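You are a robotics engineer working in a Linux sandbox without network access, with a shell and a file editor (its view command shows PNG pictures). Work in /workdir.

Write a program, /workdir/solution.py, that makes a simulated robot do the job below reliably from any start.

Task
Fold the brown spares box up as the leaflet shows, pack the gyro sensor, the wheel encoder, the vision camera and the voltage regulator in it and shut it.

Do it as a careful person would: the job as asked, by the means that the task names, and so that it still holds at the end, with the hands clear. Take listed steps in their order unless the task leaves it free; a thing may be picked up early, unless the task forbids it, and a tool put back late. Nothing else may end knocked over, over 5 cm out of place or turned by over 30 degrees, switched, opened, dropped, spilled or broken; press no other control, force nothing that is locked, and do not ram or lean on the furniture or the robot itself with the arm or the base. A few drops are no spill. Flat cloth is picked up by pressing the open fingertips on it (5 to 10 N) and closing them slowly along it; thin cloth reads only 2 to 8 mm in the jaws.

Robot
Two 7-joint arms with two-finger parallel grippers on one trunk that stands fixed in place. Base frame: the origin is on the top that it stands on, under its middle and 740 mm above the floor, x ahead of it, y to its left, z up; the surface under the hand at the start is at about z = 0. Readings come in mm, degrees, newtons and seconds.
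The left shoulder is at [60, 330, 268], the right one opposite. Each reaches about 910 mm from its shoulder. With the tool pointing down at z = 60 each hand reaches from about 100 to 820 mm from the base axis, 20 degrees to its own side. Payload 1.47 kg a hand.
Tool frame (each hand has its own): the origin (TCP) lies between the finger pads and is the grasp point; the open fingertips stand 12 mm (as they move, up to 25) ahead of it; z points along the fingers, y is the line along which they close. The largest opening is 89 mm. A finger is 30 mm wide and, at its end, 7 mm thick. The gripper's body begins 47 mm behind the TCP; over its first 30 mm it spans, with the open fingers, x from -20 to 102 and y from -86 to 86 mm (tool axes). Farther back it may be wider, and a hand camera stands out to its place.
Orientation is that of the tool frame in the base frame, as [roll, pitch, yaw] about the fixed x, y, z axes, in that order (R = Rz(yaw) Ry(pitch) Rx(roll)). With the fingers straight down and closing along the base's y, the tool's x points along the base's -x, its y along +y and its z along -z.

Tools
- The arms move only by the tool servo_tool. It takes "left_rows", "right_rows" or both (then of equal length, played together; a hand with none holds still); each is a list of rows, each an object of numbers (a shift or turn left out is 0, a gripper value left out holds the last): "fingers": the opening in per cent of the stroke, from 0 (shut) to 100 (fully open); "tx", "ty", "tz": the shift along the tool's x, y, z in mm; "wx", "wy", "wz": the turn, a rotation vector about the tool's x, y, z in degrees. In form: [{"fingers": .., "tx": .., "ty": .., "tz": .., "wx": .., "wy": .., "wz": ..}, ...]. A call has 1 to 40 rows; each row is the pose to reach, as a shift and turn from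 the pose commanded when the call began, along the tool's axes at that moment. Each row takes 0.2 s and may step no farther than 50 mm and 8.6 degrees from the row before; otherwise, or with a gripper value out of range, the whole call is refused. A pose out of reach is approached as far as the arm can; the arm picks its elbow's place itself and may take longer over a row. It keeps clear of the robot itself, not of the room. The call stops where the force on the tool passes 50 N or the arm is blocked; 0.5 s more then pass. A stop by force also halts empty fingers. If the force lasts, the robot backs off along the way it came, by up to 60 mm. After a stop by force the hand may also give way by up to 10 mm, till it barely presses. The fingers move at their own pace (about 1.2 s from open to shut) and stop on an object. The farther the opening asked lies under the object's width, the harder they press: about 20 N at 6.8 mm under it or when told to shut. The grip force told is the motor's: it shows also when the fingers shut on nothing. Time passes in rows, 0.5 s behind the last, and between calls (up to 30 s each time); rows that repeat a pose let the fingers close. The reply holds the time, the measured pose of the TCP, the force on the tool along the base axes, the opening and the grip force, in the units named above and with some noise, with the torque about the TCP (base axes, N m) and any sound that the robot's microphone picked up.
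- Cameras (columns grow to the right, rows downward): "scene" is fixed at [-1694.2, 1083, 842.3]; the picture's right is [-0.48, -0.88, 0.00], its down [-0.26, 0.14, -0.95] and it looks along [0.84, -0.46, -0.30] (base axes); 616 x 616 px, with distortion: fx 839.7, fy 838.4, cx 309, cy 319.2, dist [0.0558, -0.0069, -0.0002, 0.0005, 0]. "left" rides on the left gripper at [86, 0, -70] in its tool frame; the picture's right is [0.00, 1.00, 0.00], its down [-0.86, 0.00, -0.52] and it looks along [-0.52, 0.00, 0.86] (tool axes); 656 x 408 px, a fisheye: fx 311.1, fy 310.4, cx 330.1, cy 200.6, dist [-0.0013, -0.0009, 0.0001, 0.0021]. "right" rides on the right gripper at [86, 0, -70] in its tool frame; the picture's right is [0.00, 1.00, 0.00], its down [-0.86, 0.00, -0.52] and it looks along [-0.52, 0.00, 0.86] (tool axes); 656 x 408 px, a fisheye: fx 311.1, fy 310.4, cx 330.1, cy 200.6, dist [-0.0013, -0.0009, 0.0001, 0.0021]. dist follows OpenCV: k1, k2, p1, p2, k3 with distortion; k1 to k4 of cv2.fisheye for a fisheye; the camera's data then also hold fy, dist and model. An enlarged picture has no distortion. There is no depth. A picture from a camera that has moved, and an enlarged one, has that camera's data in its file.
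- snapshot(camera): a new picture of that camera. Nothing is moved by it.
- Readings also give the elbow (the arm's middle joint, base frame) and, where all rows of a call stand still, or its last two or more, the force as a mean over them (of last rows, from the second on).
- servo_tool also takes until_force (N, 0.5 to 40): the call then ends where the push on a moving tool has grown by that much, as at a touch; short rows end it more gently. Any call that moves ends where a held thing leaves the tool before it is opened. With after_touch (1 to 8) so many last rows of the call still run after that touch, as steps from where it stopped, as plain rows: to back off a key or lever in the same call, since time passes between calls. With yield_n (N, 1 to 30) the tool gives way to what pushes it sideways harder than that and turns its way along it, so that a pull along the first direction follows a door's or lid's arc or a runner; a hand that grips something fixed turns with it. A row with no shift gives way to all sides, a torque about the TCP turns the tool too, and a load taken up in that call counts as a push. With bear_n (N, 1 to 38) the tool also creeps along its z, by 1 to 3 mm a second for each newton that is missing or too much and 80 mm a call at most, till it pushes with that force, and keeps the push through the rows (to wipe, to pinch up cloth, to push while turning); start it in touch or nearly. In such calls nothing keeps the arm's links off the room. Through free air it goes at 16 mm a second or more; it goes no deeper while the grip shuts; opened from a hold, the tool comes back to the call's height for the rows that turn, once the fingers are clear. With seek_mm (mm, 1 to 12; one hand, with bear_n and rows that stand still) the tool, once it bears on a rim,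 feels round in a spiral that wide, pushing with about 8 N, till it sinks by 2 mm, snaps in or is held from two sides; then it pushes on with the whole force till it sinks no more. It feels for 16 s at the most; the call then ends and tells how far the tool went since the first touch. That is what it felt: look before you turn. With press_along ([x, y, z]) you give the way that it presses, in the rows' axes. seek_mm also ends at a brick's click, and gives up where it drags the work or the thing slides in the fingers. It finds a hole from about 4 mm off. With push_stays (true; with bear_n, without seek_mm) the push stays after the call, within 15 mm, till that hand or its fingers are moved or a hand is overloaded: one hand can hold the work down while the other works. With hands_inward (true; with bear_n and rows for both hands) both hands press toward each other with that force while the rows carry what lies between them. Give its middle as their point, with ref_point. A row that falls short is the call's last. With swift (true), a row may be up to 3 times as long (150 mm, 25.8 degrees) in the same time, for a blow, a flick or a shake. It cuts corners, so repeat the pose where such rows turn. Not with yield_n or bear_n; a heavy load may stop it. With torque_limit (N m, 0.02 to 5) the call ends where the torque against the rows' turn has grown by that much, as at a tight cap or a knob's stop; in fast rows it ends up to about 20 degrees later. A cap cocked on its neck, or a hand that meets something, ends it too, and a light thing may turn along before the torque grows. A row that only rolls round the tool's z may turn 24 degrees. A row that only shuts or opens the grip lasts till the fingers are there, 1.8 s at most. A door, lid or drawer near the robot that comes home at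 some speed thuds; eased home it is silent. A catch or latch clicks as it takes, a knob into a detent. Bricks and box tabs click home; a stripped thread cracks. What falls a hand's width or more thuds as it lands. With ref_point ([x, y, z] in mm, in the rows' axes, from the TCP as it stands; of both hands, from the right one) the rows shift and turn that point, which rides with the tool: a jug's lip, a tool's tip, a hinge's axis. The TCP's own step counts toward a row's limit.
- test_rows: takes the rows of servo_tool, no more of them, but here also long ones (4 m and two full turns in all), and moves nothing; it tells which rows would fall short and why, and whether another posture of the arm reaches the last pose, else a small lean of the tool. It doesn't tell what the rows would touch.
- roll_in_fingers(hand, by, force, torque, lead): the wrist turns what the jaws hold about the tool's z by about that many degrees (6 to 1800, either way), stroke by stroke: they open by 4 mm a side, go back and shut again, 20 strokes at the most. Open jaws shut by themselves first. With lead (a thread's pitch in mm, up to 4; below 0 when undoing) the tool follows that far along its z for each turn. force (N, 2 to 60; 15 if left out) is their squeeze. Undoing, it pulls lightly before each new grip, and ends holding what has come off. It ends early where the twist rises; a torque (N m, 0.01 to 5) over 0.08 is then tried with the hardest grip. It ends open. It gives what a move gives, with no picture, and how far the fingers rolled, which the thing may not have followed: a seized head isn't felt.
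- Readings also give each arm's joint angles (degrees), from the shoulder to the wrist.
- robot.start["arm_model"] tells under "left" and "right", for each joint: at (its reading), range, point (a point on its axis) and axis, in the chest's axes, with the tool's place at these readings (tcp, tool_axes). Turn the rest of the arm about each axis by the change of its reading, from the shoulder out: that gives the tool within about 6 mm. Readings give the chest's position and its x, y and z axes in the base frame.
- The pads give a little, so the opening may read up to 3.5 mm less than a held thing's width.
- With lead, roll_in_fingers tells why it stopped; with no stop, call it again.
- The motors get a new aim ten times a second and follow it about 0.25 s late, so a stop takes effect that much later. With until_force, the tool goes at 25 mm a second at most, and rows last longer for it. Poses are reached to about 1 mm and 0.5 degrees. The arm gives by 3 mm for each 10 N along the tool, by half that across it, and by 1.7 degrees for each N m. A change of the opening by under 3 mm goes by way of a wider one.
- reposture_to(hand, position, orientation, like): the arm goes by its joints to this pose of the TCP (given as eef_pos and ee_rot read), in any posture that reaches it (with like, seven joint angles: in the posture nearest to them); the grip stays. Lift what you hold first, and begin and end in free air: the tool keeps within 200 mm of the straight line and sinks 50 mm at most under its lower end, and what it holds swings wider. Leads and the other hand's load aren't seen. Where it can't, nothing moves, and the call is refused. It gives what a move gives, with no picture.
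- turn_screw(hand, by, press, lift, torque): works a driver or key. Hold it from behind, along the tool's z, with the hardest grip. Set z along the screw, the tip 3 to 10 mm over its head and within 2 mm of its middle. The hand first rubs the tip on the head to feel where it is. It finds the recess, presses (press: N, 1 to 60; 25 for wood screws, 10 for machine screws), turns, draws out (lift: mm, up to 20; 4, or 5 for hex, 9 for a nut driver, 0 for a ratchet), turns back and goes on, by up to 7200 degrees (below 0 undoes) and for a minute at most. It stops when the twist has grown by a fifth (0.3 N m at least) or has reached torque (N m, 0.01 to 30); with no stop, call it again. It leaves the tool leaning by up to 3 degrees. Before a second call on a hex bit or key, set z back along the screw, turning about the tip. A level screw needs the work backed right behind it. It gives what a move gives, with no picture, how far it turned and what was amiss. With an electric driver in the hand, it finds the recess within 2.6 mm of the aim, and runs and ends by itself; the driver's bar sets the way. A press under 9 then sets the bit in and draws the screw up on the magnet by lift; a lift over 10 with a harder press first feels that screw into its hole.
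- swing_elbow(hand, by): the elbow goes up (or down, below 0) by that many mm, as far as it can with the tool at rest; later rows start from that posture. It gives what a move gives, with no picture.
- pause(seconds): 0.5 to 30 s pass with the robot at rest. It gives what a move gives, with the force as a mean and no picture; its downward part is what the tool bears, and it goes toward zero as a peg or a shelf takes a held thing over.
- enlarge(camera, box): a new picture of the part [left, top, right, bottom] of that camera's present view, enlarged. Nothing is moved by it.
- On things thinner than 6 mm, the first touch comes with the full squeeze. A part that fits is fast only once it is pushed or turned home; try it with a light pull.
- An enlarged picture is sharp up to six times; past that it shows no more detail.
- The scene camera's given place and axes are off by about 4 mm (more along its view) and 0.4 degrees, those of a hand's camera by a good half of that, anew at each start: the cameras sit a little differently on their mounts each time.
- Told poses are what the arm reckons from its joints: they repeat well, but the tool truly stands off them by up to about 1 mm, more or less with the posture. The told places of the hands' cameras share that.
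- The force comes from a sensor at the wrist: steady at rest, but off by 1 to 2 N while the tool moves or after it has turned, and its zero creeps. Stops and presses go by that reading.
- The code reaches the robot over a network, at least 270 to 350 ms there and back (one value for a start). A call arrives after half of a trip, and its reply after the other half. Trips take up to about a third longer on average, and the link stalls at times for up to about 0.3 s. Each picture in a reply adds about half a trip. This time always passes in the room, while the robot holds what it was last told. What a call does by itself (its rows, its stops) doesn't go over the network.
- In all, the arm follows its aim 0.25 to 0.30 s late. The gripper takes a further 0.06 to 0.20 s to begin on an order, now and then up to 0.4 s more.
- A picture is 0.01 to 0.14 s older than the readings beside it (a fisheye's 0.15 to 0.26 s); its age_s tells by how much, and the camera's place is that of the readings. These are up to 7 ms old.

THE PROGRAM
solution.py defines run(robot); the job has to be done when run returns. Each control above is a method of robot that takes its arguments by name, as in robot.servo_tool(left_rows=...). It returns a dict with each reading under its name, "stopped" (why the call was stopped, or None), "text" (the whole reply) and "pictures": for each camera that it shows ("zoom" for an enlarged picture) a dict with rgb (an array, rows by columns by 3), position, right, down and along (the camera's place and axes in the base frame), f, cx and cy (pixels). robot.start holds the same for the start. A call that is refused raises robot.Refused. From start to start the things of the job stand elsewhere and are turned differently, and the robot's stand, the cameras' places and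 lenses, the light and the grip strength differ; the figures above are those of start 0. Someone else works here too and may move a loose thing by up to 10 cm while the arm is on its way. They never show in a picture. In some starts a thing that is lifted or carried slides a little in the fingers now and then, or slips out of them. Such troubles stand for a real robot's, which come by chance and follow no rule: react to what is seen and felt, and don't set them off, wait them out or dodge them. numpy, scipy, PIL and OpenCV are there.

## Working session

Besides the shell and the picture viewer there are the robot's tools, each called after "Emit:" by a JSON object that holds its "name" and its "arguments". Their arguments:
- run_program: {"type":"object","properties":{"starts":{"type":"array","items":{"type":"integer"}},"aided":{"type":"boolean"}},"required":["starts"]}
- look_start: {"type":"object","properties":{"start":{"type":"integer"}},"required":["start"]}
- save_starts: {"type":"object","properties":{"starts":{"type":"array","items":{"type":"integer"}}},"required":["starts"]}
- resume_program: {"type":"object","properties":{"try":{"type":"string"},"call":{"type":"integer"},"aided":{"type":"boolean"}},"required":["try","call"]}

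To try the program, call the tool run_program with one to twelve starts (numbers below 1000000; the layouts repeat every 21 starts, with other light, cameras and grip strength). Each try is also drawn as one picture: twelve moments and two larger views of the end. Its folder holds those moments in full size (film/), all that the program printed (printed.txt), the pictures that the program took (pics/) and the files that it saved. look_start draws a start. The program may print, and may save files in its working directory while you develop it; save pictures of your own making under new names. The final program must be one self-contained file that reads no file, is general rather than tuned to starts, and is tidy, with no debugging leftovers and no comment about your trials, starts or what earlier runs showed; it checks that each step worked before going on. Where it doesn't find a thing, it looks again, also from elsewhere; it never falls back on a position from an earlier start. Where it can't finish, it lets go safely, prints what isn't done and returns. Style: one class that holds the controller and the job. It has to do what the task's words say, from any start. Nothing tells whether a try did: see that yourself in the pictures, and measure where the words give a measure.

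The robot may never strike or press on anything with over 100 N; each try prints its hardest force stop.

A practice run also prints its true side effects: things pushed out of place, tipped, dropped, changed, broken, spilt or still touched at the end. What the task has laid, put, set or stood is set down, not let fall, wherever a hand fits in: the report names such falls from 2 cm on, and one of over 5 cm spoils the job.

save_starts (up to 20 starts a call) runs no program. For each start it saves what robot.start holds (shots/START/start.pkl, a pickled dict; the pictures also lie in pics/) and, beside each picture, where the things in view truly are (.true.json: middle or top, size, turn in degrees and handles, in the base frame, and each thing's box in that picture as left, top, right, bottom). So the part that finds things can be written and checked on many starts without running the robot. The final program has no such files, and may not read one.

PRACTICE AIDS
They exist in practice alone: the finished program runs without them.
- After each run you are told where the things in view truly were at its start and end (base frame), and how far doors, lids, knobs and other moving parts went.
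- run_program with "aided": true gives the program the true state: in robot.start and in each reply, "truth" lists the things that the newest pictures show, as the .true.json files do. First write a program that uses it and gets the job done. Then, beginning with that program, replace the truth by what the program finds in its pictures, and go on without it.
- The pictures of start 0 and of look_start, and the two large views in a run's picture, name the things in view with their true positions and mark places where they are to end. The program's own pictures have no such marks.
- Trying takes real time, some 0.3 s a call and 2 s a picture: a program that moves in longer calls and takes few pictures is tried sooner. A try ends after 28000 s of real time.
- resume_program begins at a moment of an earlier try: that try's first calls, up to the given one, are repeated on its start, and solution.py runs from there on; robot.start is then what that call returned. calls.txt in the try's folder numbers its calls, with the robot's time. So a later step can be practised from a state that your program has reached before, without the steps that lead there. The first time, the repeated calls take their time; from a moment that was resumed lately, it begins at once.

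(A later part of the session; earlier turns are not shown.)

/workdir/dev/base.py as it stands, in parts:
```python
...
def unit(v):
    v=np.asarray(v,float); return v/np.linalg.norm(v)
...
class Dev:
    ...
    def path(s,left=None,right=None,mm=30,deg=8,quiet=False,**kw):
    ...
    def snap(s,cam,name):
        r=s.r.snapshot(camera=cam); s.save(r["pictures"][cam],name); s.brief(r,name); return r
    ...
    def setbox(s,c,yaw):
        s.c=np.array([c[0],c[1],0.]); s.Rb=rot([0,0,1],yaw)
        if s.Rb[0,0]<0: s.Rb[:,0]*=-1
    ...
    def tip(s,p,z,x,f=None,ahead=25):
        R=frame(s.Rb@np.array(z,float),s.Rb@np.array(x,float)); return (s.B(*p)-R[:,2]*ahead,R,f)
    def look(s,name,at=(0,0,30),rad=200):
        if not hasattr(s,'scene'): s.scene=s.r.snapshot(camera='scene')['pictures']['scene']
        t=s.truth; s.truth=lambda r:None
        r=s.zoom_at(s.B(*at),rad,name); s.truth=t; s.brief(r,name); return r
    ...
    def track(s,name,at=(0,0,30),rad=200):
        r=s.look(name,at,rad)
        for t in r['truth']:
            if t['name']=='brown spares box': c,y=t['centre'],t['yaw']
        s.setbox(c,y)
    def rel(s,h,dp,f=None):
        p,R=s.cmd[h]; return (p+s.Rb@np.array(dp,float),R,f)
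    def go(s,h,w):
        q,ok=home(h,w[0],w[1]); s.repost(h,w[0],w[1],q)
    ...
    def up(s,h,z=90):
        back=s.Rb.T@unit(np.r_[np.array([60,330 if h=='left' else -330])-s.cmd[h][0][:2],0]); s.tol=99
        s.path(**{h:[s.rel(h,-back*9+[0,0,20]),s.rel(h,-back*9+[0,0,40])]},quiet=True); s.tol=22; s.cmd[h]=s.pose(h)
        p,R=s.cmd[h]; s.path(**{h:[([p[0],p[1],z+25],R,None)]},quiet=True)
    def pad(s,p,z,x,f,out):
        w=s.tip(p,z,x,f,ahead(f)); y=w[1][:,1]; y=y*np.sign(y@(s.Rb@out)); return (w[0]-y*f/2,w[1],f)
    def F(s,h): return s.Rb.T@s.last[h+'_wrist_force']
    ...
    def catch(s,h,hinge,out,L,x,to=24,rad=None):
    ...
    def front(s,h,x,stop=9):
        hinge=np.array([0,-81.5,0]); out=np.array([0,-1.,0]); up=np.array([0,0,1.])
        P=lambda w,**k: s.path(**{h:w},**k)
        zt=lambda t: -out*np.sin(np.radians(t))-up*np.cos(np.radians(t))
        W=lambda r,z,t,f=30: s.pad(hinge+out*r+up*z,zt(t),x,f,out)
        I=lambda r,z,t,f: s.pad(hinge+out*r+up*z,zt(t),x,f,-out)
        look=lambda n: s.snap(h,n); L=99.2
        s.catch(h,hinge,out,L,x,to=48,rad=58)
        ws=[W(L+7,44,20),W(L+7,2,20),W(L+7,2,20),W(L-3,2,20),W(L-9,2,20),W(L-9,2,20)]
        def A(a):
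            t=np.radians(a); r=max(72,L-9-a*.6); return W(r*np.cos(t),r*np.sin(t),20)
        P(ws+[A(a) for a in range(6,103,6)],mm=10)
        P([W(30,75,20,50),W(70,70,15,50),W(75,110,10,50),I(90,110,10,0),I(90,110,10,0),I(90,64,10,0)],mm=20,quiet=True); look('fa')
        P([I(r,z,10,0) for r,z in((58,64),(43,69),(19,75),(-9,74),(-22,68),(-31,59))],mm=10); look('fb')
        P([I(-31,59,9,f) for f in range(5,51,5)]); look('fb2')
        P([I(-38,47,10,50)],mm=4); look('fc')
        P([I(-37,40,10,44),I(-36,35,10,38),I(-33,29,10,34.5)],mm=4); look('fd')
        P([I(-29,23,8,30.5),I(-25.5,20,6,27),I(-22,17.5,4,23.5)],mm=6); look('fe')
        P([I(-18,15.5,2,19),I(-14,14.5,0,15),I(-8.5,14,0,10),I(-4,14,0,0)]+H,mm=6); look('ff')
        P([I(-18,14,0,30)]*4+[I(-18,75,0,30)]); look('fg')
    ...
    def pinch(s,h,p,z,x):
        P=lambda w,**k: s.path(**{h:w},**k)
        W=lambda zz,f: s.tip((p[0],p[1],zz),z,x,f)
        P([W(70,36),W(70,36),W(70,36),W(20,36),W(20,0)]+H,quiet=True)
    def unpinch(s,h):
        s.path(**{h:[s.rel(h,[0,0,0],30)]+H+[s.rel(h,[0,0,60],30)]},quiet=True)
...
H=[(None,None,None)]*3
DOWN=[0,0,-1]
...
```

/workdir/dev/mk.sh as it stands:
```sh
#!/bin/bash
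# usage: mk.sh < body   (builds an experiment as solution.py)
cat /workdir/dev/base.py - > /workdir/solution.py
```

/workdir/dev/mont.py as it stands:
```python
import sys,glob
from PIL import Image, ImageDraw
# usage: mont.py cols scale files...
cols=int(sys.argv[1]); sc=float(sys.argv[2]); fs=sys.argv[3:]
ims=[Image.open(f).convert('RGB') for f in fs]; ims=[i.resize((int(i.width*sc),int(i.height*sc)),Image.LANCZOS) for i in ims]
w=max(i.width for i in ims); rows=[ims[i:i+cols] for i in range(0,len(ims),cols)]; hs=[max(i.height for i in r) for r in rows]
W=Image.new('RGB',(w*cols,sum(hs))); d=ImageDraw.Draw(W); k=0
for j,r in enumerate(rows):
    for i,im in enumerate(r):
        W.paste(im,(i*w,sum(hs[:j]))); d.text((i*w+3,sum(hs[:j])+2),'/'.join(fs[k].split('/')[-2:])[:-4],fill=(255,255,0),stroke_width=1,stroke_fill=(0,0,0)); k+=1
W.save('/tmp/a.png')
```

Emit:
{"name": "resume_program", "arguments": {"try": "034_start16", "call": 213, "aided": true}}

```text
start 16: the program ran to its end; ended at 550 s after 22 calls; force stops 0; side effects: none; picture: runs/035_start16/film.png
truly, at the start (base frame, mm): brown spares box middle [165.0, -144.0, 2.0], turned -167.0 degrees; gyro sensor middle [47.0, 162.0, 17.0], turned -100.0 degrees; brown spares box inside top [165.0, -146.0, 3.0], turned -167.0 degrees; wheel encoder middle [119.0, 192.0, 17.0], turned -93.0 degrees; vision camera middle [191.0, 162.0, 18.0], turned -86.0 degrees; voltage regulator middle [263.0, 198.0, 17.0], turned -79.0 degrees; leaflet middle [527.0, -124.0, 133.0], turned -82.0 degrees; brown spares box left front ear middle [253.0, -13.0, 2.0], turned to -0.0 degrees (shut 90.0, open 0.0); brown spares box left side middle [277.0, -118.0, 2.0], turned to 0.0 degrees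 (shut 90.0, open 0.0); brown spares box left back ear middle [301.0, -220.0, 2.0], turned to 0.0 degrees (shut 90.0, open 0.0); brown spares box front wall middle [141.0, -41.0, 2.0], turned to -0.0 degrees (shut 90.0, open 0.0); brown spares box wall top middle [135.0, -15.0, 2.0], turned to -0.0 degrees (shut 90.0, open 0.0); brown spares box inner wall middle [129.0, 11.0, 2.0], turned to 0.0 degrees (shut 90.0, open 0.0); spares board middle [155.0, 180.0, 5.0], turned -90.0 degrees
truly, at the end (base frame, mm): brown spares box middle [272.0, -128.0, 2.0], turned -179.0 degrees; gyro sensor middle [47.0, 162.0, 17.0], turned -100.0 degrees; brown spares box inside top [272.0, -129.0, 3.0], turned -179.0 degrees; vision camera middle [191.0, 162.0, 18.0], turned -86.0 degrees; voltage regulator middle [263.0, 198.0, 17.0], turned -79.0 degrees; brown spares box wall top middle [271.0, -49.0, 49.0], turned to 83.6 degrees (shut 90.0, open 0.0); brown spares box front wall middle [270.0, -46.0, 25.0], turned to 89.4 degrees (shut 90.0, open 0.0); brown spares box inner wall middle [271.0, -53.0, 26.0], turned to 95.5 degrees (shut 90.0, open 0.0); brown spares box left front ear middle [333.0, -48.0, 25.0], turned to 89.6 degrees (shut 90.0, open 0.0); brown spares box right side middle [180.0, -129.0, 25.0], turned to 89.9 degrees (shut 90.0, open 0.0); brown spares box left side middle [363.0, -126.0, 25.0], turned to 89.9 degrees (shut 90.0, open 0.0); brown spares box right back ear middle [208.0, -208.0, 25.0], turned to 86.6 degrees (shut 90.0, open 0.0); brown spares box left back ear middle [338.0, -206.0, 25.0], turned to 87.5 degrees (shut 90.0, open 0.0); brown spares box back wall middle [273.0, -233.0, 2.0], turned to -0.6 degrees (shut 90.0, open 0.0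); brown spares box lid middle [275.0, -329.0, 26.0], turned to 18.8 degrees (shut 90.0, open 0.0); brown spares box right lid wing middle [190.0, -328.0, 44.0], turned to 96.8 degrees (shut 90.0, open 0.0)
truly, parts that move: brown spares box left front ear turns from 90 (shut) to 0 (open) degrees: -0 at the start, -0 to 90 on the way, 89.6 at the end; brown spares box left side turns from 90 (shut) to 0 (open) degrees: 0 at the start, 0 to 89.9 on the way, 89.9 at the end; brown spares box left back ear turns from 90 (shut) to 0 (open) degrees: 0 at the start, 0 to 87.6 on the way, 87.5 at the end; brown spares box front wall turns from 90 (shut) to 0 (open) degrees: -0 at the start, -0 to 90.6 on the way, 89.4 at the end; brown spares box wall top turns from 90 (shut) to 0 (open) degrees: -0 at the start, -0 to 83.6 on the way, 83.6 at the end; brown spares box inner wall turns from 90 (shut) to 0 (open) degrees: 0 at the start, 0 to 97 on the way, 95.5 at the end; brown spares box left lid wing turns from 90 (shut) to 0 (open) degrees: 91.5 at the start, 91.3 to 91.5 on the way, 91.3 at the end; brown spares box right lid wing turns from 90 (shut) to 0 (open) degrees: 75.8 at the start, 75.8 to 163.8 on the way, 96.8 at the end
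 493 l tip [  0.7 -73.   51.1] F [-3.5 -3.2 13.7] w 0.0 q 58,2,2,148,100,16,-34
 496 r tip [  0.7 252.5   8.7] F [-0.4  7.4  0. ] w 61.2 q -14,-15,-14,170,23,35,-48
 500 r tip [  0.2 190.7 129.7] F [0.5 3.1 2.3] w 60.3 q -12,-52,5,169,15,65,-17
  T a box [272.0, -127.0, 2.0] y-179.0 t0 LF=82 WT=83 FW=91 IW=96 L=46 RLW=97 LLW=91 LS=90 RS=90 BW=6 RBE=87 LBE=88
 507 r tip [ -0.2  23.2 162.3] F [-0.1 -0.2  0.2] w 59.6 q 0,-46,36,155,28,67,14
  T b box [272.0, -128.0, 2.0] y-179.0 t0 LFE=90 BW=-0 L=19
 511 r tip [ -0.2 -31.5 133.9] F [-0.2  0.1 -0.2] w 59.6 q -2,-38,48,151,32,60,21
  T c box [272.0, -128.0, 2.0] y-179.0 t0
 515 r tip [-0.2 11.7 85.6] F [-0.3 -0.4  0.1] w 5.6 q -2,-36,47,161,34,50,15
  T d box [272.0, -128.0, 2.0] y-179.0 t0
 520 r tip [-0.1  7.  57.8] F [-0.1 -0.1  0.1] w 0.0 q -3,-29,52,162,35,42,16
  T e box [272.0, -128.0, 2.0] y-179.0 t0
 524 r tip [-0.3  6.7 47.2] F [ 0.3 -0.2  0. ] w 0.0 q -4,-27,53,162,35,39,16
  T f box [272.0, -128.0, 2.0] y-179.0 t0
 527 r tip [ -0.1  10.  109.7] F [-0.   0.1 -0.2] w 0.0 q -1,-40,45,159,33,56,15
  T g box [272.0, -128.0, 2.0] y-179.0 t0
  T h box [272.0, -128.0, 2.0] y-179.0 t0
  T i box [272.0, -128.0, 2.0] y-179.0 t0
```

```bash
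cd /workdir; 
dev/mk.sh <<'E'
def run(robot):
    d=s=Dev(robot); d.setbox([271,-128],-179.3); x=[1,0,0]; out=np.array([0,1.,0]); S=lambda a:np.sin(np.radians(a)); C=lambda a:np.cos(np.radians(a))
    L=lambda v,z: d.tip((0,v,z),[0,S(35),-C(35)],x,0)
    d.path(left=[d.tip((0,0,110),DOWN,x,0),L(-78,80),L(-78,56)],quiet=True); d.path(left=[L(-78,45)]+H,mm=3)
    W=lambda v,z,t=0,f=60: d.pad((0,v,z),[0,-S(t),-C(t)],x,f,out)
    def Q(a,b,r,off): return np.array([81.5+47*C(a)+r*C(a+b)+off*S(a+b),1.5+47*S(a)+r*S(a+b)-off*C(a+b)])
    P=lambda w,**k: d.path(right=w,**k)
    P([W(300,70,20),W(300,2,20),W(282,1,20),W(280,1,20)]+H,quiet=True)
    P([W(*(Q(0,a,153,0)-[2,a*.1]),20-a/4.5) for a in range(5,71,5)],mm=12); d.look('a',(0,100,80),250)
    P([W(*(Q(0,a,153,0)-[-4,25])) for a in (55,40,25,20)]); d.look('a2',(0,100,80),250)
    P([W(*(Q(a,b,153,0)-[0,28])) for a,b in ((0,35),(5,45),(15,45),(30,45),(45,45))]+H,mm=15); d.look('b',(0,100,80),250)
    P([W(*Q(a,45,125,1.5)) for a in(55,65,75,85,90)]+H,mm=15); d.look('c',(0,0,80),200)
    P([W(*Q(92,b,r,1.5),0,f) for b,r,f in((48,105,45),(52,90,30),(56,80,15),(60,75,5))]+H,mm=8); d.look('d',(0,0,60),150)
    P([W(*Q(90,b,75,1.5),0,0) for b in(65,70,75,80,84)]+H,mm=5); d.look('e',(0,0,60),150)
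    d.path(left=[L(-80,62),L(-100,90)],quiet=True)
    P([W(*Q(90,92,75,1.5),0,0)]+H,mm=3); d.look('f',(0,0,60),150)
    P([W(10,110,0,0)]); d.look('g',(0,0,60),150); robot.pause(seconds=20); d.look('h',(0,0,60),150); d.snap('right','i')
E
```

```text
(no output)
```

Emit:
{"name": "resume_program", "arguments": {"try": "034_start16", "call": 213, "aided": true}}

```text
start 16: the program ran to its end; ended at 556 s after 24 calls; force stops 0; side effects: none; picture: runs/036_start16/film.png
truly, at the start (base frame, mm): brown spares box middle [165.0, -144.0, 2.0], turned -167.0 degrees; gyro sensor middle [47.0, 162.0, 17.0], turned -100.0 degrees; brown spares box inside top [165.0, -146.0, 3.0], turned -167.0 degrees; wheel encoder middle [119.0, 192.0, 17.0], turned -93.0 degrees; vision camera middle [191.0, 162.0, 18.0], turned -86.0 degrees; voltage regulator middle [263.0, 198.0, 17.0], turned -79.0 degrees; leaflet middle [527.0, -124.0, 133.0], turned -82.0 degrees; brown spares box left front ear middle [253.0, -13.0, 2.0], turned to -0.0 degrees (shut 90.0, open 0.0); brown spares box left side middle [277.0, -118.0, 2.0], turned to 0.0 degrees (shut 90.0, open 0.0); brown spares box left back ear middle [301.0, -220.0, 2.0], turned to 0.0 degrees (shut 90.0, open 0.0); brown spares box front wall middle [141.0, -41.0, 2.0], turned to -0.0 degrees (shut 90.0, open 0.0); brown spares box wall top middle [135.0, -15.0, 2.0], turned to -0.0 degrees (shut 90.0, open 0.0); brown spares box inner wall middle [129.0, 11.0, 2.0], turned to 0.0 degrees (shut 90.0, open 0.0); spares board middle [155.0, 180.0, 5.0], turned -90.0 degrees
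truly, at the end (base frame, mm): brown spares box middle [272.0, -126.0, 2.0], turned -179.0 degrees; gyro sensor middle [47.0, 162.0, 17.0], turned -100.0 degrees; brown spares box inside top [272.0, -128.0, 3.0], turned -179.0 degrees; vision camera middle [191.0, 162.0, 18.0], turned -86.0 degrees; voltage regulator middle [263.0, 198.0, 17.0], turned -79.0 degrees; brown spares box wall top middle [270.0, -48.0, 49.0], turned to 83.6 degrees (shut 90.0, open 0.0); brown spares box front wall middle [270.0, -45.0, 25.0], turned to 89.4 degrees (shut 90.0, open 0.0); brown spares box inner wall middle [270.0, -52.0, 26.0], turned to 95.4 degrees (shut 90.0, open 0.0); brown spares box left front ear middle [332.0, -47.0, 25.0], turned to 89.6 degrees (shut 90.0, open 0.0); brown spares box right side middle [180.0, -128.0, 25.0], turned to 89.9 degrees (shut 90.0, open 0.0); brown spares box left side middle [363.0, -125.0, 25.0], turned to 89.9 degrees (shut 90.0, open 0.0); brown spares box right back ear middle [208.0, -207.0, 25.0], turned to 86.6 degrees (shut 90.0, open 0.0); brown spares box left back ear middle [338.0, -204.0, 25.0], turned to 87.5 degrees (shut 90.0, open 0.0); brown spares box back wall middle [274.0, -232.0, 2.0], turned to -0.5 degrees (shut 90.0, open 0.0); brown spares box lid middle [275.0, -317.0, 46.0], turned to 36.3 degrees (shut 90.0, open 0.0); brown spares box right lid wing middle [190.0, -311.0, 63.0], turned to 96.8 degrees (shut 90.0, open 0.0)
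truly, parts that move: brown spares box left front ear turns from 90 (shut) to 0 (open) degrees: -0 at the start, -0 to 90.1 on the way, 89.6 at the end; brown spares box left side turns from 90 (shut) to 0 (open) degrees: 0 at the start, 0 to 89.9 on the way, 89.9 at the end; brown spares box left back ear turns from 90 (shut) to 0 (open) degrees: 0 at the start, 0 to 87.5 on the way, 87.5 at the end; brown spares box front wall turns from 90 (shut) to 0 (open) degrees: -0 at the start, -0 to 90.6 on the way, 89.4 at the end; brown spares box wall top turns from 90 (shut) to 0 (open) degrees: -0 at the start, -0 to 83.6 on the way, 83.6 at the end; brown spares box inner wall turns from 90 (shut) to 0 (open) degrees: 0 at the start, 0 to 95.7 on the way, 95.4 at the end; brown spares box lid flap turns from 90 (shut) to 0 (open) degrees: 79.9 at the start, 79.9 to 82.4 on the way, 80 at the end; brown spares box lid turns from 90 (shut) to 0 (open) degrees: 0 at the start, 0 to 81.7 on the way, 36.3 at the end
 493 l tip [  0.2 -75.3  50.9] F [-3.3 -2.3 12.7] w 0.0 q 58,2,2,148,100,16,-34
 502 r tip [  0.8 150.3 142.1] F [-2.8  5.2 11.6] w 61.6 q -6,-54,15,167,17,67,-5
  T a box [272.0, -127.0, 2.0] y-179.0 t0 LF=82 WT=83 FW=91 IW=96 LFE=90 L=69 RLW=97 LLW=91 LS=90 RS=90 RBE=87
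 506 r tip [ -0.3 246.4  25.6] F [ 0.3 -0.8  0.5] w 59.6 q -19,-31,11,178,11,32,-20
  T a2 box [272.0, -127.0, 2.0] y-179.0 t0 LF=80 L=17
 512 r tip [ -0.5  85.4 156.2] F [-0.4  0.8 -0.2] w 59.6 q -1,-52,27,161,23,68,6
  T b box [272.0, -127.0, 2.0] y-179.0 t0 L=82
 516 r tip [ -0.5 -35.9 134.8] F [-0.2 -0.2 -0.1] w 59.6 q -1,-36,47,151,30,59,22
  T c box [272.0, -127.0, 2.0] y-179.0 t0 LBE=88 L=37
 520 r tip [-0.2 12.  85.5] F [ 0.1 -0.3  0.2] w 5.6 q 0,-35,45,161,33,50,16
  T d box [272.0, -127.0, 2.0] y-179.0 t0
 525 r tip [-0.2  6.9 58.1] F [ 0.  -0.2 -0.1] w 0.0 q -1,-29,50,162,33,42,17
  T e box [272.0, -127.0, 2.0] y-179.0 t0
 530 r tip [-0.4  7.  47.3] F [-0.1 -0.3  0. ] w 0.0 q -2,-26,51,163,33,39,17
  T f box [272.0, -126.0, 2.0] y-179.0 t0
 532 r tip [ -0.4   9.6 110. ] F [ 0.4  0.  -0.3] w 0.0 q 0,-39,43,159,32,56,16
  T g box [272.0, -126.0, 2.0] y-179.0 t0
  T h box [272.0, -126.0, 2.0] y-179.0 t0
  T i box [272.0, -126.0, 2.0] y-179.0 t0
```

```bash
cd /workdir
grep -n "snapshot\|enlarge" runs/031_start16/calls.txt | tail -6
cat >> dev/base.py <<'E'
S=lambda a:np.sin(np.radians(a)); C=lambda a:np.cos(np.radians(a))
def Q(a,b,r,d=0): return np.array([81.5+47*C(a)+r*C(a+b)-d*S(a+b),1.5+47*S(a)+r*S(a+b)+d*C(a+b)])
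class Lid(Dev):
    def press(s,h,p,z,x,n=28):
        p=np.array(p,float); P=lambda w,**k: s.path(**{h:w},**k)
        P([s.tip(p+[0,0,70],z,x,0),s.tip(p+[0,0,4],z,x,0)],quiet=True)
        back=s.Rb.T@unit(np.r_[np.array([60,330 if h=='left' else -330])-s.cmd[h][0][:2],0])
        P([s.rel(h,[0,0,-4]),s.rel(h,back*n/5+[0,0,-4-n/3])]+H[:1],mm=4)
        P([s.rel(h,(s.F(h)-[0,0,n])*[.5,.5,.3])]+H[:1])
    def lift(s,h,u,x):
        out=np.array([0,1.,0]); P=lambda w,**k: s.path(**{h:w},**k)
        W=lambda v,z,t=0,f=40: s.pad((u,v,z),[0,-S(t),-C(t)],x,f,out)
        e=s.catch(h,(u,128.5,0),out,191,x,to=12)-191
        P([W(*(Q(0,a,np.interp(a,[12,25,50,90],[180,183,181,170]))+[e,0]),6-a/15) for a in range(15,51,5)]); s.look('l1',(0,100,80),250)
        P([W(*(Q(0,a,np.interp(a,[12,25,50,90],[180,183,181,170]))+[e,0]),6-a/15) for a in range(55,91,5)]); s.look('l2',(0,100,80),250)
        P([W(130,130),W(130,130,0,12)]+H,mm=15)
    def G(s,u,a,b,x,f=0,r=128): return s.tip((u,*Q(a,b,r)),[0,-C(a+b),-S(a+b)],x,f)
    def wing(s,h,su,a=50,roll=120,top=160):
        P=lambda w,**k: s.path(**{h:w},**k); v0,z0=Q(a,90-a,122)
        def K(o,d,ph,f): return s.tip((su*(86.5+o),v0-d,z0),DOWN,[su*C(ph),-S(ph),0],f)
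        def A(r,ph,f,o=0): return K(o+r*C(ph)-(f/2-1.5)*S(ph),r*S(ph)+(f/2-1.5)*C(ph),ph,f)
        R=lambda ph: K(27*C(ph),27*S(ph),ph,0)
        look=lambda n: s.look('w%d%s'%(su,n),(0,80,130),150)
        P([A(27,0,20),R(0)]+H+H); look('a')
        P([R(p) for p in range(8,roll+1,8)]+H); look('b')
        P([R(p) for p in range(roll,55,-8)]+[A(27,56,f) for f in(10,20,30,45,60,60)]+[A(8,56,60)]+[A(8,p,60) for p in range(48,-1,-8)]+[A(15,p,60,-7) for p in range(0,-57,-8)]); look('c')
        def B(t):
            ph=min(0,-56*(110-t)/65); o,d=28*C(t)+1.5*S(t),28*S(t)-1.5*C(t); w=(d+1.5)/C(ph)
            return A(15,ph,w,o+w*S(ph))
        P([B(45)]*3+[B(t) for t in range(50,111,6)]); look('d')
        P([B(t) for t in np.linspace(116,top,9)]+H); look('e')
        P([A(-12,0,f) for f in(20,35,50,50,50)]+[A(-40,0,50)]); look('f')
E
dev/mk.sh <<'E'
def run(robot):
    d=s=Lid(robot); d.setbox([288,-116],-179); x=[1,0,0]
    d.up('right'); d.path(right=[d.tip((-10,150,110),DOWN,x,30)],quiet=True)
    d.pinch('left',(-30,-78),DOWN,x); d.setbox([207,-168],180); d.path(left=[d.tip((-30,-78,20),DOWN,x,0)],mm=10,quiet=True)
    d.go('right',d.tip((45,310,110),DOWN,x,30)); d.track('a')
    d.lift('right',45,x); P=lambda w,**k: d.path(right=w,**k)
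    P([d.G(45,0,90,x,12,90)],until_force=5,mm=4); P([d.G(45,0,90,x,12),d.G(45,0,90,x)]+H)
    P([d.G(45,a,90-a,x) for a in range(0,46,9)],mm=8); d.look('b',(0,100,80),250)
    P([d.G(45,a,90-a,x) for a in (54,63,72,81,88,94)]+H,mm=8); d.look('c',(0,100,80),250)
    P([d.G(45,a,90-a,x) for a in (80,65,50)]+[d.G(45,50,40,x,80)]*8,mm=8); d.look('d',(0,100,80),250)
    P([d.G(45,50,40,x,14)]*6,quiet=True)
    d.setbox([205,10],180); d.path(left=[d.tip((-30,-78,20),DOWN,x,0)],right=[d.G(45,50,40,x,14)],mm=15); d.unpinch('left')
    d.path(left=[d.tip((10,-25,85),[0,S(20),-C(20)],x,0)],quiet=True); d.press('left',(10,-20,3),[0,S(20),-C(20)],x); d.track('e',(0,100,80),250)
    d.wing('right',1)
E
```

```text
120:120 281.8 s snapshot
122:122 283.6 s snapshot
129:129 301.3 s snapshot
130:130 301.8 s enlarge
146:146 344.3 s snapshot
149:149 348.7 s enlarge
```

```bash
cd /workdir; sed -i 's/(10,-25,85)/(10,-5,85)/; s/(10,-20,3)/(10,-5,3)/' solution.py
```

```text
(no output)
```

Emit:
{"name": "resume_program", "arguments": {"try": "031_start16", "call": 122, "aided": true}}

```text
start 16: the program ran to its end; ended at 381 s after 44 calls; force stops 0; side effects: spares box is still touched; spares box inner is still touched; picture: runs/037_start16/film.png
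truly, at the start (base frame, mm): brown spares box middle [165.0, -144.0, 2.0], turned -167.0 degrees; gyro sensor middle [47.0, 162.0, 17.0], turned -100.0 degrees; brown spares box inside top [165.0, -146.0, 3.0], turned -167.0 degrees; wheel encoder middle [119.0, 192.0, 17.0], turned -93.0 degrees; vision camera middle [191.0, 162.0, 18.0], turned -86.0 degrees; voltage regulator middle [263.0, 198.0, 17.0], turned -79.0 degrees; leaflet middle [527.0, -124.0, 133.0], turned -82.0 degrees; brown spares box left front ear middle [253.0, -13.0, 2.0], turned to -0.0 degrees (shut 90.0, open 0.0); brown spares box left side middle [277.0, -118.0, 2.0], turned to 0.0 degrees (shut 90.0, open 0.0); brown spares box left back ear middle [301.0, -220.0, 2.0], turned to 0.0 degrees (shut 90.0, open 0.0); brown spares box front wall middle [141.0, -41.0, 2.0], turned to -0.0 degrees (shut 90.0, open 0.0); brown spares box wall top middle [135.0, -15.0, 2.0], turned to -0.0 degrees (shut 90.0, open 0.0); brown spares box inner wall middle [129.0, 11.0, 2.0], turned to 0.0 degrees (shut 90.0, open 0.0); spares board middle [155.0, 180.0, 5.0], turned -90.0 degrees
truly, at the end (base frame, mm): brown spares box middle [203.0, 10.0, 2.0], turned -180.0 degrees; gyro sensor middle [47.0, 162.0, 17.0], turned -100.0 degrees; brown spares box inside top [203.0, 8.0, 3.0], turned -180.0 degrees; wheel encoder middle [119.0, 192.0, 17.0], turned -93.0 degrees; vision camera middle [191.0, 162.0, 18.0], turned -86.0 degrees; voltage regulator middle [263.0, 198.0, 17.0], turned -79.0 degrees; brown spares box inner wall middle [203.0, 84.0, 25.0], turned to 84.4 degrees (shut 90.0, open 0.0); brown spares box front wall middle [203.0, 91.0, 25.0], turned to 89.4 degrees (shut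 90.0, open 0.0); brown spares box wall top middle [203.0, 88.0, 48.0], turned to 94.7 degrees (shut 90.0, open 0.0); brown spares box left side middle [295.0, 10.0, 25.0], turned to 89.9 degrees (shut 90.0, open 0.0); brown spares box left front ear middle [265.0, 88.0, 25.0], turned to 89.6 degrees (shut 90.0, open 0.0); brown spares box right side middle [112.0, 9.0, 25.0], turned to 89.9 degrees (shut 90.0, open 0.0); brown spares box left back ear middle [269.0, -69.0, 25.0], turned to 87.5 degrees (shut 90.0, open 0.0); brown spares box right back ear middle [139.0, -70.0, 25.0], turned to 86.7 degrees (shut 90.0, open 0.0); brown spares box back wall middle [204.0, -96.0, 2.0], turned to 0.0 degrees (shut 90.0, open 0.0); spares board middle [155.0, 180.0, 5.0], turned -90.0 degrees
truly, parts that move: brown spares box left front ear turns from 90 (shut) to 0 (open) degrees: -0 at the start, -0 to 90.1 on the way, 89.6 at the end; brown spares box left side turns from 90 (shut) to 0 (open) degrees: 0 at the start, 0 to 90 on the way, 89.9 at the end; brown spares box left back ear turns from 90 (shut) to 0 (open) degrees: 0 at the start, 0 to 87.7 on the way, 87.5 at the end; brown spares box front wall turns from 90 (shut) to 0 (open) degrees: -0 at the start, -0 to 90.6 on the way, 89.4 at the end; brown spares box wall top turns from 90 (shut) to 0 (open) degrees: -0 at the start, -0 to 95 on the way, 94.7 at the end; brown spares box inner wall turns from 90 (shut) to 0 (open) degrees: 0 at the start, 0 to 103.5 on the way, 84.4 at the end; brown spares box back wall turns from 90 (shut) to 0 (open) degrees: 0.4 at the start, -0.1 to 0.4 on the way, 0 at the end; brown spares box right back ear turns from 90 (shut) to 0 (open) degrees: 86.8 at the start, 86.7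 to 86.8 on the way, 86.7 at the end
  T a box [205.0, -168.0, 2.0] y-180.0 t0 WT=84 IW=97 FW=90 LFE=90 RS=90 LS=90 RBE=87
  catch edge -2.6 z -0.3 [-2.3 13.2 13.8] 43.4 [ 1.8 12.   1.8]
 308 r tip [ 45.1 222.6 139.9] F [-0.3 -0.4 -0.3] w 40.0 q -26,-58,5,169,7,69,-25
  T l1 box [205.0, -168.0, 2.0] y-180.0 t0 LBE=88
 311 r tip [ 45.5 105.8 169.2] F [-0.3  0.3 -0.3] w 40.0 q -12,-65,24,164,22,79,-6
  T l2 box [205.0, -168.0, 2.0] y-180.0 t0
 315 r tip [ 45.3 123.9 129.2] F [-0.3 -0.1 -0.1] w 12.0 q -12,-64,24,171,22,72,-8
 318 r tip [ 45.1 128.5  90.1] F [0.1 0.  0.2] w 12.0 q -11,-60,27,176,26,63,-9
 320 r tip [ 45.5 129.  128. ] F [-0.3  0.1 -0.1] w 0.0 q -13,-64,24,171,22,72,-9
 323 r tip [ 45.7 114.4 161.3] F [-0.2 -0.2  0. ] w 0.0 q -13,-65,23,166,21,78,-7
  T b box [205.0, -168.0, 2.0] y-180.0 t0
 326 r tip [ 45.6  78.2 174.9] F [ 0.1 -0.1  0.1] w 0.0 q -10,-64,28,162,25,80,-2
  T c box [205.0, -168.0, 2.0] y-180.0 t0
 332 r tip [ 45.3 111.7 164.2] F [-0.1 -0.3 -0.1] w 79.7 q -12,-65,23,165,21,78,-7
  T d box [205.0, -168.0, 2.0] y-180.0 t0
 340 l tip [-30.7 -77.8  20.5] F [-0.  -0.1  0.2] w 9.7 q 65,-16,-1,169,0,26,65
 340 r tip [ 45.8 111.3 163.3] F [-0.2  0.2  0.2] w 14.0 q -8,-52,50,150,39,74,14
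 348 l tip [10.8 -2.   2.4] F [ 1.1  5.  42.2] w 0.0 q 128,4,-56,158,84,8,-10
 349 l tip [10.8 -1.9  2.6] F [ 0.2  4.4 23.2] w 0.0 q 128,4,-56,158,84,8,-10
  T e box [203.0, 9.0, 2.0] y-180.0 t0 IW=84 WT=95
 353 r tip [114.1 111.4 157.8] F [-0.2  0.2  0. ] w 0.0 q -21,-40,56,143,36,66,11
  T w1a box [203.0, 9.0, 2.0] y-180.0 t0
 358 r tip [ 74.3  88.5 157.4] F [ 0.2 -0.1  0.8] w 0.0 q 8,-30,38,147,21,59,-88
  T w1b box [203.0, 9.0, 2.0] y-180.0 t0
 367 r tip [112.6 108.1 157.6] F [-0.4  0.1 -0.4] w 59.6 q -30,-51,62,142,45,74,60
  T w1c box [203.0, 9.0, 2.0] y-180.0 t0
 373 r tip [ 94.9  99.  157.3] F [0.1 0.2 0. ] w 28.4 q -17,-42,56,144,37,67,13
  T w1d box [203.0, 9.0, 2.0] y-180.0 t0
 377 r tip [ 77.2 106.7 157.4] F [0.1 0.1 0.2] w 12.0 q -14,-47,54,147,38,69,13
  T w1e box [203.0, 10.0, 2.0] y-180.0 t0
 380 r tip [ 47.9  87.8 157.8] F [0.5 0.2 0.1] w 50.0 q -9,-50,54,147,40,71,18
  T w1f box [203.0, 10.0, 2.0] y-180.0 t0
```

```bash
cd /workdir; python3 - <<'E'
s=open('dev/base.py').read()
a=s.index("    def lift(s,h,u,x):"); b=s.index("    def G(s,u")
s=s[:a]+'''    def lift(s,h,u,x):
        out=np.array([0,1.,0]); P=lambda w,**k: s.path(**{h:w},**k)
        W=lambda v,z,t=0,f=40: s.pad((u,v,z),[0,-S(t),-C(t)],x,f,out)
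        T=lambda t: s.tip((-30,-83+5*C(t)-20*S(t),5*S(t)+20*C(t)),[0,S(t),-C(t)],x,0)
        s.path(left=[T(6)],right=[W(335,80,10)]); s.look('l0',(0,100,80),250)
        P([W(335,2,10),W(313,2,10)]+H,mm=10); s.path(left=[T(0)])
        A=lambda a: W(*(Q(0,a,187)-[0,18]),10-a/9)
        P([A(a) for a in range(10,51,5)]); s.look('l1',(0,100,80),250)
        P([A(a) for a in range(55,91,5)]); s.look('l2',(0,100,80),250)
        P([W(130,130),W(130,130,0,12)]+H,mm=15)
'''+s[b:]
open('dev/base.py','w').write(s)
t=open('solution.py').read(); t=t[t.index('def run(robot)'):]
a=t.index("    d.up('right')"); b=t.index("    d.lift(")
t=t[:a]+t[b:]
t=t.replace("[288,-116],-179","[205.5,-168],180").replace('(10,-5,','(10,3,').replace("d.G(45,0,90,x)]+H)","d.G(45,0,90,x)]+H)\n    if d.last['right_gripper_width']<1: return")
open('solution.py','w').write(s+t)
E
sed -n 123,133p runs/037_start16/calls.txt
```

```text
123 285.1 s servo_tool
124 286.4 s servo_tool
125 288.2 s servo_tool
126 292.2 s servo_tool
127 295.1 s servo_tool
128 297.1 s reposture_to
129 297.4 s snapshot
130 298.0 s enlarge
131 299.8 s servo_tool
132 303.5 s servo_tool
133 305.2 s servo_tool
```

Emit:
{"name": "resume_program", "arguments": {"try": "037_start16", "call": 130, "aided": true}}

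```text
start 16: the program ran to its end; ended at 321 s after 12 calls; force stops 0; side effects: spares box front is still touched; spares box inner is still touched; picture: runs/038_start16/film.png
truly, at the start (base frame, mm): brown spares box middle [165.0, -144.0, 2.0], turned -167.0 degrees; gyro sensor middle [47.0, 162.0, 17.0], turned -100.0 degrees; brown spares box inside top [165.0, -146.0, 3.0], turned -167.0 degrees; wheel encoder middle [119.0, 192.0, 17.0], turned -93.0 degrees; vision camera middle [191.0, 162.0, 18.0], turned -86.0 degrees; voltage regulator middle [263.0, 198.0, 17.0], turned -79.0 degrees; leaflet middle [527.0, -124.0, 133.0], turned -82.0 degrees; brown spares box left front ear middle [253.0, -13.0, 2.0], turned to -0.0 degrees (shut 90.0, open 0.0); brown spares box left side middle [277.0, -118.0, 2.0], turned to 0.0 degrees (shut 90.0, open 0.0); brown spares box left back ear middle [301.0, -220.0, 2.0], turned to 0.0 degrees (shut 90.0, open 0.0); brown spares box front wall middle [141.0, -41.0, 2.0], turned to -0.0 degrees (shut 90.0, open 0.0); brown spares box wall top middle [135.0, -15.0, 2.0], turned to -0.0 degrees (shut 90.0, open 0.0); brown spares box inner wall middle [129.0, 11.0, 2.0], turned to 0.0 degrees (shut 90.0, open 0.0); spares board middle [155.0, 180.0, 5.0], turned -90.0 degrees
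truly, at the end (base frame, mm): brown spares box middle [203.0, -169.0, 2.0], turned 180.0 degrees; gyro sensor middle [47.0, 162.0, 17.0], turned -100.0 degrees; brown spares box inside top [203.0, -170.0, 3.0], turned 180.0 degrees; wheel encoder middle [119.0, 192.0, 17.0], turned -93.0 degrees; vision camera middle [191.0, 162.0, 18.0], turned -86.0 degrees; voltage regulator middle [263.0, 198.0, 17.0], turned -79.0 degrees; brown spares box wall top middle [204.0, -90.0, 49.0], turned to 83.6 degrees (shut 90.0, open 0.0); brown spares box inner wall middle [204.0, -93.0, 26.0], turned to 97.0 degrees (shut 90.0, open 0.0); brown spares box front wall middle [204.0, -87.0, 25.0], turned to 89.7 degrees (shut 90.0, open 0.0); brown spares box left front ear middle [266.0, -90.0, 25.0], turned to 89.6 degrees (shut 90.0, open 0.0); brown spares box right side middle [112.0, -168.0, 25.0], turned to 90.0 degrees (shut 90.0, open 0.0); brown spares box left back ear middle [268.0, -248.0, 25.0], turned to 87.6 degrees (shut 90.0, open 0.0); brown spares box left side middle [295.0, -169.0, 25.0], turned to 90.0 degrees (shut 90.0, open 0.0); brown spares box back wall middle [203.0, -274.0, 2.0], turned to -0.6 degrees (shut 90.0, open 0.0); brown spares box right back ear middle [138.0, -248.0, 25.0], turned to 86.8 degrees (shut 90.0, open 0.0); brown spares box lid middle [203.0, -374.0, 2.0], turned to 0.7 degrees (shut 90.0, open 0.0)
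truly, parts that move: brown spares box left front ear turns from 90 (shut) to 0 (open) degrees: -0 at the start, -0 to 89.8 on the way, 89.6 at the end; brown spares box left side turns from 90 (shut) to 0 (open) degrees: 0 at the start, 0 to 90 on the way, 90 at the end; brown spares box left back ear turns from 90 (shut) to 0 (open) degrees: 0 at the start, 0 to 87.7 on the way, 87.6 at the end; brown spares box front wall turns from 90 (shut) to 0 (open) degrees: -0 at the start, -0 to 90.3 on the way, 89.7 at the end; brown spares box wall top turns from 90 (shut) to 0 (open) degrees: -0 at the start, -0 to 83.6 on the way, 83.6 at the end; brown spares box inner wall turns from 90 (shut) to 0 (open) degrees: 0 at the start, 0 to 97 on the way, 97 at the end; brown spares box back wall turns from 90 (shut) to 0 (open) degrees: 0.4 at the start, -0.6 to 0.4 on the way, -0.6 at the end; brown spares box right back ear turns from 90 (shut) to 0 (open) degrees: 86.8 at the start, 86.8 to 86.8 on the way, 86.8 at the end
 300 l tip [-30.7 -80.3  20.7] F [0.2 0.1 0.6] w 9.7 q 67,9,6,142,1,22,72
 300 r tip [ 45.1 315.3  82.6] F [-0.4 -0.1 -0.2] w 40.0 q -35,-28,-10,164,3,51,-46
  T l0 box [203.0, -167.0, 9.0] y-180.0 t5 WT=84 IW=97 FW=90 LFE=90 RS=90 LS=90 RBE=87
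 305 r tip [ 46.3 295.8   5.6] F [ 0.   4.3 -0.2] w 40.7 q -30,-14,-11,170,9,30,-49
 306 l tip [-30.3 -80.6  20.4] F [-0.7 -6.7  5.8] w 9.7 q 69,12,5,136,-2,32,76
 309 r tip [ 44.8 228.6 127.8] F [-0.3  0.4  0. ] w 40.0 q -27,-55,3,170,7,66,-28
  T l1 box [203.0, -169.0, 2.0] y180.0 t0 L=2 LF=23
 312 r tip [ 44.9 108.8 169.6] F [-0.2  0.4 -0.3] w 40.0 q -12,-65,23,165,21,79,-6
  T l2 box [204.0, -169.0, 2.0] y180.0 t0 LBE=88
 315 r tip [ 45.3 124.1 130.4] F [-0.6 -0.1 -0.1] w 12.0 q -12,-64,24,171,22,72,-8
 318 r tip [ 45.6 128.8  91.1] F [ 0.1 -0.   0.2] w 12.0 q -11,-60,27,176,26,63,-9
 321 r tip [ 45.4 128.7 128.7] F [0.1 0.1 0.4] w 0.0 q -13,-64,23,171,22,72,-9
```

```bash
cd /workdir; python3 - <<'E'
s=open('dev/base.py').read()
a=s.index("        s.path(left=[T(6)]"); b=s.index("        P([A(a) for a in range(10,51,5)])")
s=s[:a]+'''        s.path(left=[T(7)],right=[W(335,80,35)]); s.look('l0',(0,100,80),250)
        P([W(335,2,35),W(305,2,35)]+H,mm=10); s.look('l00',(0,250,40),100); s.path(left=[T(0)])
        A=lambda a: W(*Q(0,a,174-a/20,-1.5),np.interp(a,[20,75],[35,0]))
'''+s[b:].replace('range(10,51,5)','range(5,51,5)')
open('dev/base.py','w').write(s)
t=open('solution.py').read(); t=t[t.index('def run(robot)'):]
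open('solution.py','w').write(s+t)
E
```

```text
(no output)
```

Emit:
{"name": "resume_program", "arguments": {"try": "037_start16", "call": 130, "aided": true}}

```text
start 16: the program ran to its end; ended at 323 s after 13 calls; force stops 0; side effects: spares box front is still touched; spares box inner is still touched; picture: runs/039_start16/film.png
truly, at the start (base frame, mm): brown spares box middle [165.0, -144.0, 2.0], turned -167.0 degrees; gyro sensor middle [47.0, 162.0, 17.0], turned -100.0 degrees; brown spares box inside top [165.0, -146.0, 3.0], turned -167.0 degrees; wheel encoder middle [119.0, 192.0, 17.0], turned -93.0 degrees; vision camera middle [191.0, 162.0, 18.0], turned -86.0 degrees; voltage regulator middle [263.0, 198.0, 17.0], turned -79.0 degrees; leaflet middle [527.0, -124.0, 133.0], turned -82.0 degrees; brown spares box left front ear middle [253.0, -13.0, 2.0], turned to -0.0 degrees (shut 90.0, open 0.0); brown spares box left side middle [277.0, -118.0, 2.0], turned to 0.0 degrees (shut 90.0, open 0.0); brown spares box left back ear middle [301.0, -220.0, 2.0], turned to 0.0 degrees (shut 90.0, open 0.0); brown spares box front wall middle [141.0, -41.0, 2.0], turned to -0.0 degrees (shut 90.0, open 0.0); brown spares box wall top middle [135.0, -15.0, 2.0], turned to -0.0 degrees (shut 90.0, open 0.0); brown spares box inner wall middle [129.0, 11.0, 2.0], turned to 0.0 degrees (shut 90.0, open 0.0); spares board middle [155.0, 180.0, 5.0], turned -90.0 degrees
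truly, at the end (base frame, mm): brown spares box middle [204.0, -168.0, 2.0], turned -180.0 degrees; gyro sensor middle [47.0, 162.0, 17.0], turned -100.0 degrees; brown spares box inside top [204.0, -170.0, 4.0], turned -180.0 degrees; wheel encoder middle [119.0, 192.0, 17.0], turned -93.0 degrees; vision camera middle [191.0, 162.0, 18.0], turned -86.0 degrees; voltage regulator middle [263.0, 198.0, 17.0], turned -79.0 degrees; brown spares box wall top middle [203.0, -90.0, 50.0], turned to 83.6 degrees (shut 90.0, open 0.0); brown spares box inner wall middle [204.0, -93.0, 27.0], turned to 97.0 degrees (shut 90.0, open 0.0); brown spares box front wall middle [204.0, -86.0, 26.0], turned to 89.8 degrees (shut 90.0, open 0.0); brown spares box left front ear middle [266.0, -89.0, 26.0], turned to 89.6 degrees (shut 90.0, open 0.0); brown spares box right side middle [112.0, -169.0, 25.0], turned to 90.0 degrees (shut 90.0, open 0.0); brown spares box left back ear middle [269.0, -247.0, 27.0], turned to 87.6 degrees (shut 90.0, open 0.0); brown spares box left side middle [295.0, -168.0, 27.0], turned to 90.0 degrees (shut 90.0, open 0.0); brown spares box back wall middle [205.0, -274.0, 2.0], turned to -0.9 degrees (shut 90.0, open 0.0); brown spares box right back ear middle [139.0, -248.0, 26.0], turned to 86.8 degrees (shut 90.0, open 0.0); brown spares box lid middle [205.0, -374.0, 3.0], turned to 1.7 degrees (shut 90.0, open 0.0)
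truly, parts that move: brown spares box left front ear turns from 90 (shut) to 0 (open) degrees: -0 at the start, -0 to 89.6 on the way, 89.6 at the end; brown spares box left side turns from 90 (shut) to 0 (open) degrees: 0 at the start, 0 to 90 on the way, 90 at the end; brown spares box left back ear turns from 90 (shut) to 0 (open) degrees: 0 at the start, 0 to 87.6 on the way, 87.6 at the end; brown spares box front wall turns from 90 (shut) to 0 (open) degrees: -0 at the start, -0 to 90 on the way, 89.8 at the end; brown spares box wall top turns from 90 (shut) to 0 (open) degrees: -0 at the start, -0 to 83.6 on the way, 83.6 at the end; brown spares box inner wall turns from 90 (shut) to 0 (open) degrees: 0 at the start, 0 to 97 on the way, 97 at the end; brown spares box right front ear turns from 90 (shut) to 0 (open) degrees: 89.6 at the start, 89.6 to 89.6 on the way, 89.6 at the end; brown spares box right side turns from 90 (shut) to 0 (open) degrees: 90 at the start, 90 to 90 on the way, 90 at the end
 300 l tip [-29.9 -80.8  20.7] F [-0.4  0.1  0.4] w 9.7 q 67,9,6,143,2,21,71
 300 r tip [ 45.1 319.   90.6] F [-0.3 -0.3 -0.2] w 40.0 q -33,-6,-24,146,16,70,-66
  T l0 box [204.0, -167.0, 11.0] y-180.0 t6 WT=84 IW=97 FW=90 RFE=90 LFE=90 RS=90 LS=90
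 306 r tip [ 45.5 289.1  13.7] F [-0.3  2.1  3.1] w 40.0 q -30,2,-22,152,25,56,-73
  T l00 box [204.0, -167.0, 10.0] y-180.0 t6 L=-2
 308 l tip [-29.8 -78.2  20.3] F [-0.5 -1.3  2.8] w 9.7 q 68,12,5,135,-2,31,76
 311 r tip [ 44.7 221.2 136.2] F [-0.2  0.1 -0.2] w 40.0 q -29,-47,-3,165,11,70,-36
  T l1 box [204.0, -168.0, 3.0] y-180.0 t0 RBE=87 L=2 LF=29
 314 r tip [ 45.5 110.3 169.9] F [-0.4 -0.3 -0.1] w 40.0 q -15,-66,25,164,23,80,-8
  T l2 box [204.0, -168.0, 2.0] y-180.0 t0 LBE=88
 317 r tip [ 45.7 123.9 130.3] F [-0.5 -0.1 -0.1] w 12.0 q -14,-65,26,171,24,73,-10
 320 r tip [ 45.7 128.6  90.8] F [0.2 0.2 0.2] w 12.0 q -13,-61,30,176,29,64,-11
 323 r tip [ 45.1 128.6 129.5] F [ 0.1 -0.  -0.2] w 0.0 q -15,-65,25,171,24,73,-11
```

```bash
cd /workdir; ls runs/039_start16/film; python3 dev/mont.py 2 0.8 runs/039_start16/l0.png runs/039_start16/l00.png
```

```text
00_297s.png
01_297s.png
02_301s.png
03_301s.png
04_301s.png
05_301s.png
06_317s.png
07_317s.png
08_317s.png
09_317s.png
10_323s.png
11_323s.png
```

View /tmp/a.png

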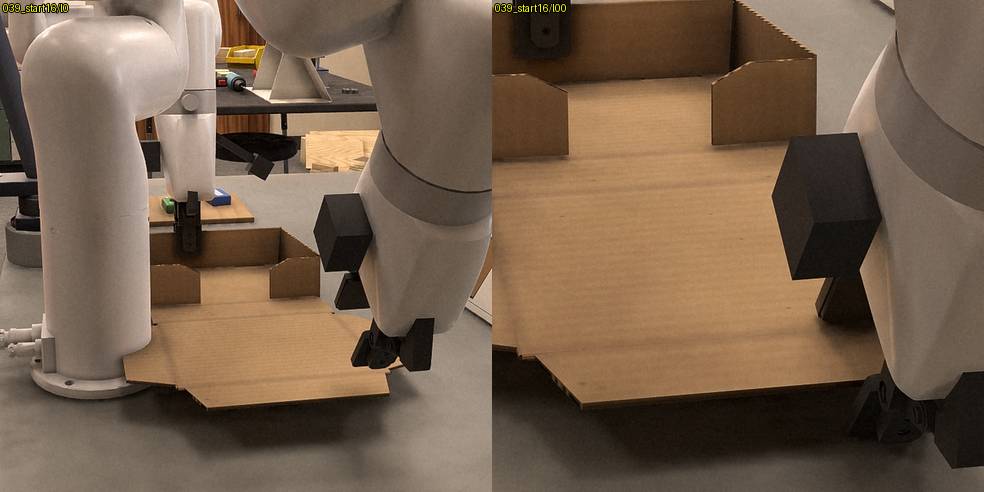

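```bash
cd /workdir
dev/mk.sh <<'E'
def run(robot):
    d=s=Lid(robot); x=[1,0,0]; d.setbox([205,10],180)
    d.path(left=[d.tip((-30,-78,20),DOWN,x,0)],mm=15,quiet=True); d.track('a')
    d.lift('right',50,x); P=lambda w,**k: d.path(right=w,**k); G=lambda a,b,f=0,r=128: d.G(50,a,b,x,f,r)
    P([G(0,90,12,90)],until_force=5,mm=4); P([G(0,90,12),G(0,90)]+H)
    if d.last['right_gripper_width']<1: return
    P([G(a,90-a) for a in range(0,46,9)],mm=8); d.look('b',(0,100,80),250)
    P([G(a,90-a) for a in (54,63,72,81,88,94)]+H,mm=8); d.look('c',(0,100,80),250)
    P([G(a,90-a) for a in (80,65,50)]+[G(50,40,80)]*8,mm=8); d.look('d',(0,100,80),250)
    P([G(50,40,14)]*6,quiet=True); d.unpinch('left')
    d.path(left=[d.tip((10,3,85),[0,S(20),-C(20)],x,0)],quiet=True); d.press('left',(10,3,3),[0,S(20),-C(20)],x); d.track('e',(0,100,80),250)
    d.wing('right',1)
E
```

```text
(no output)
```

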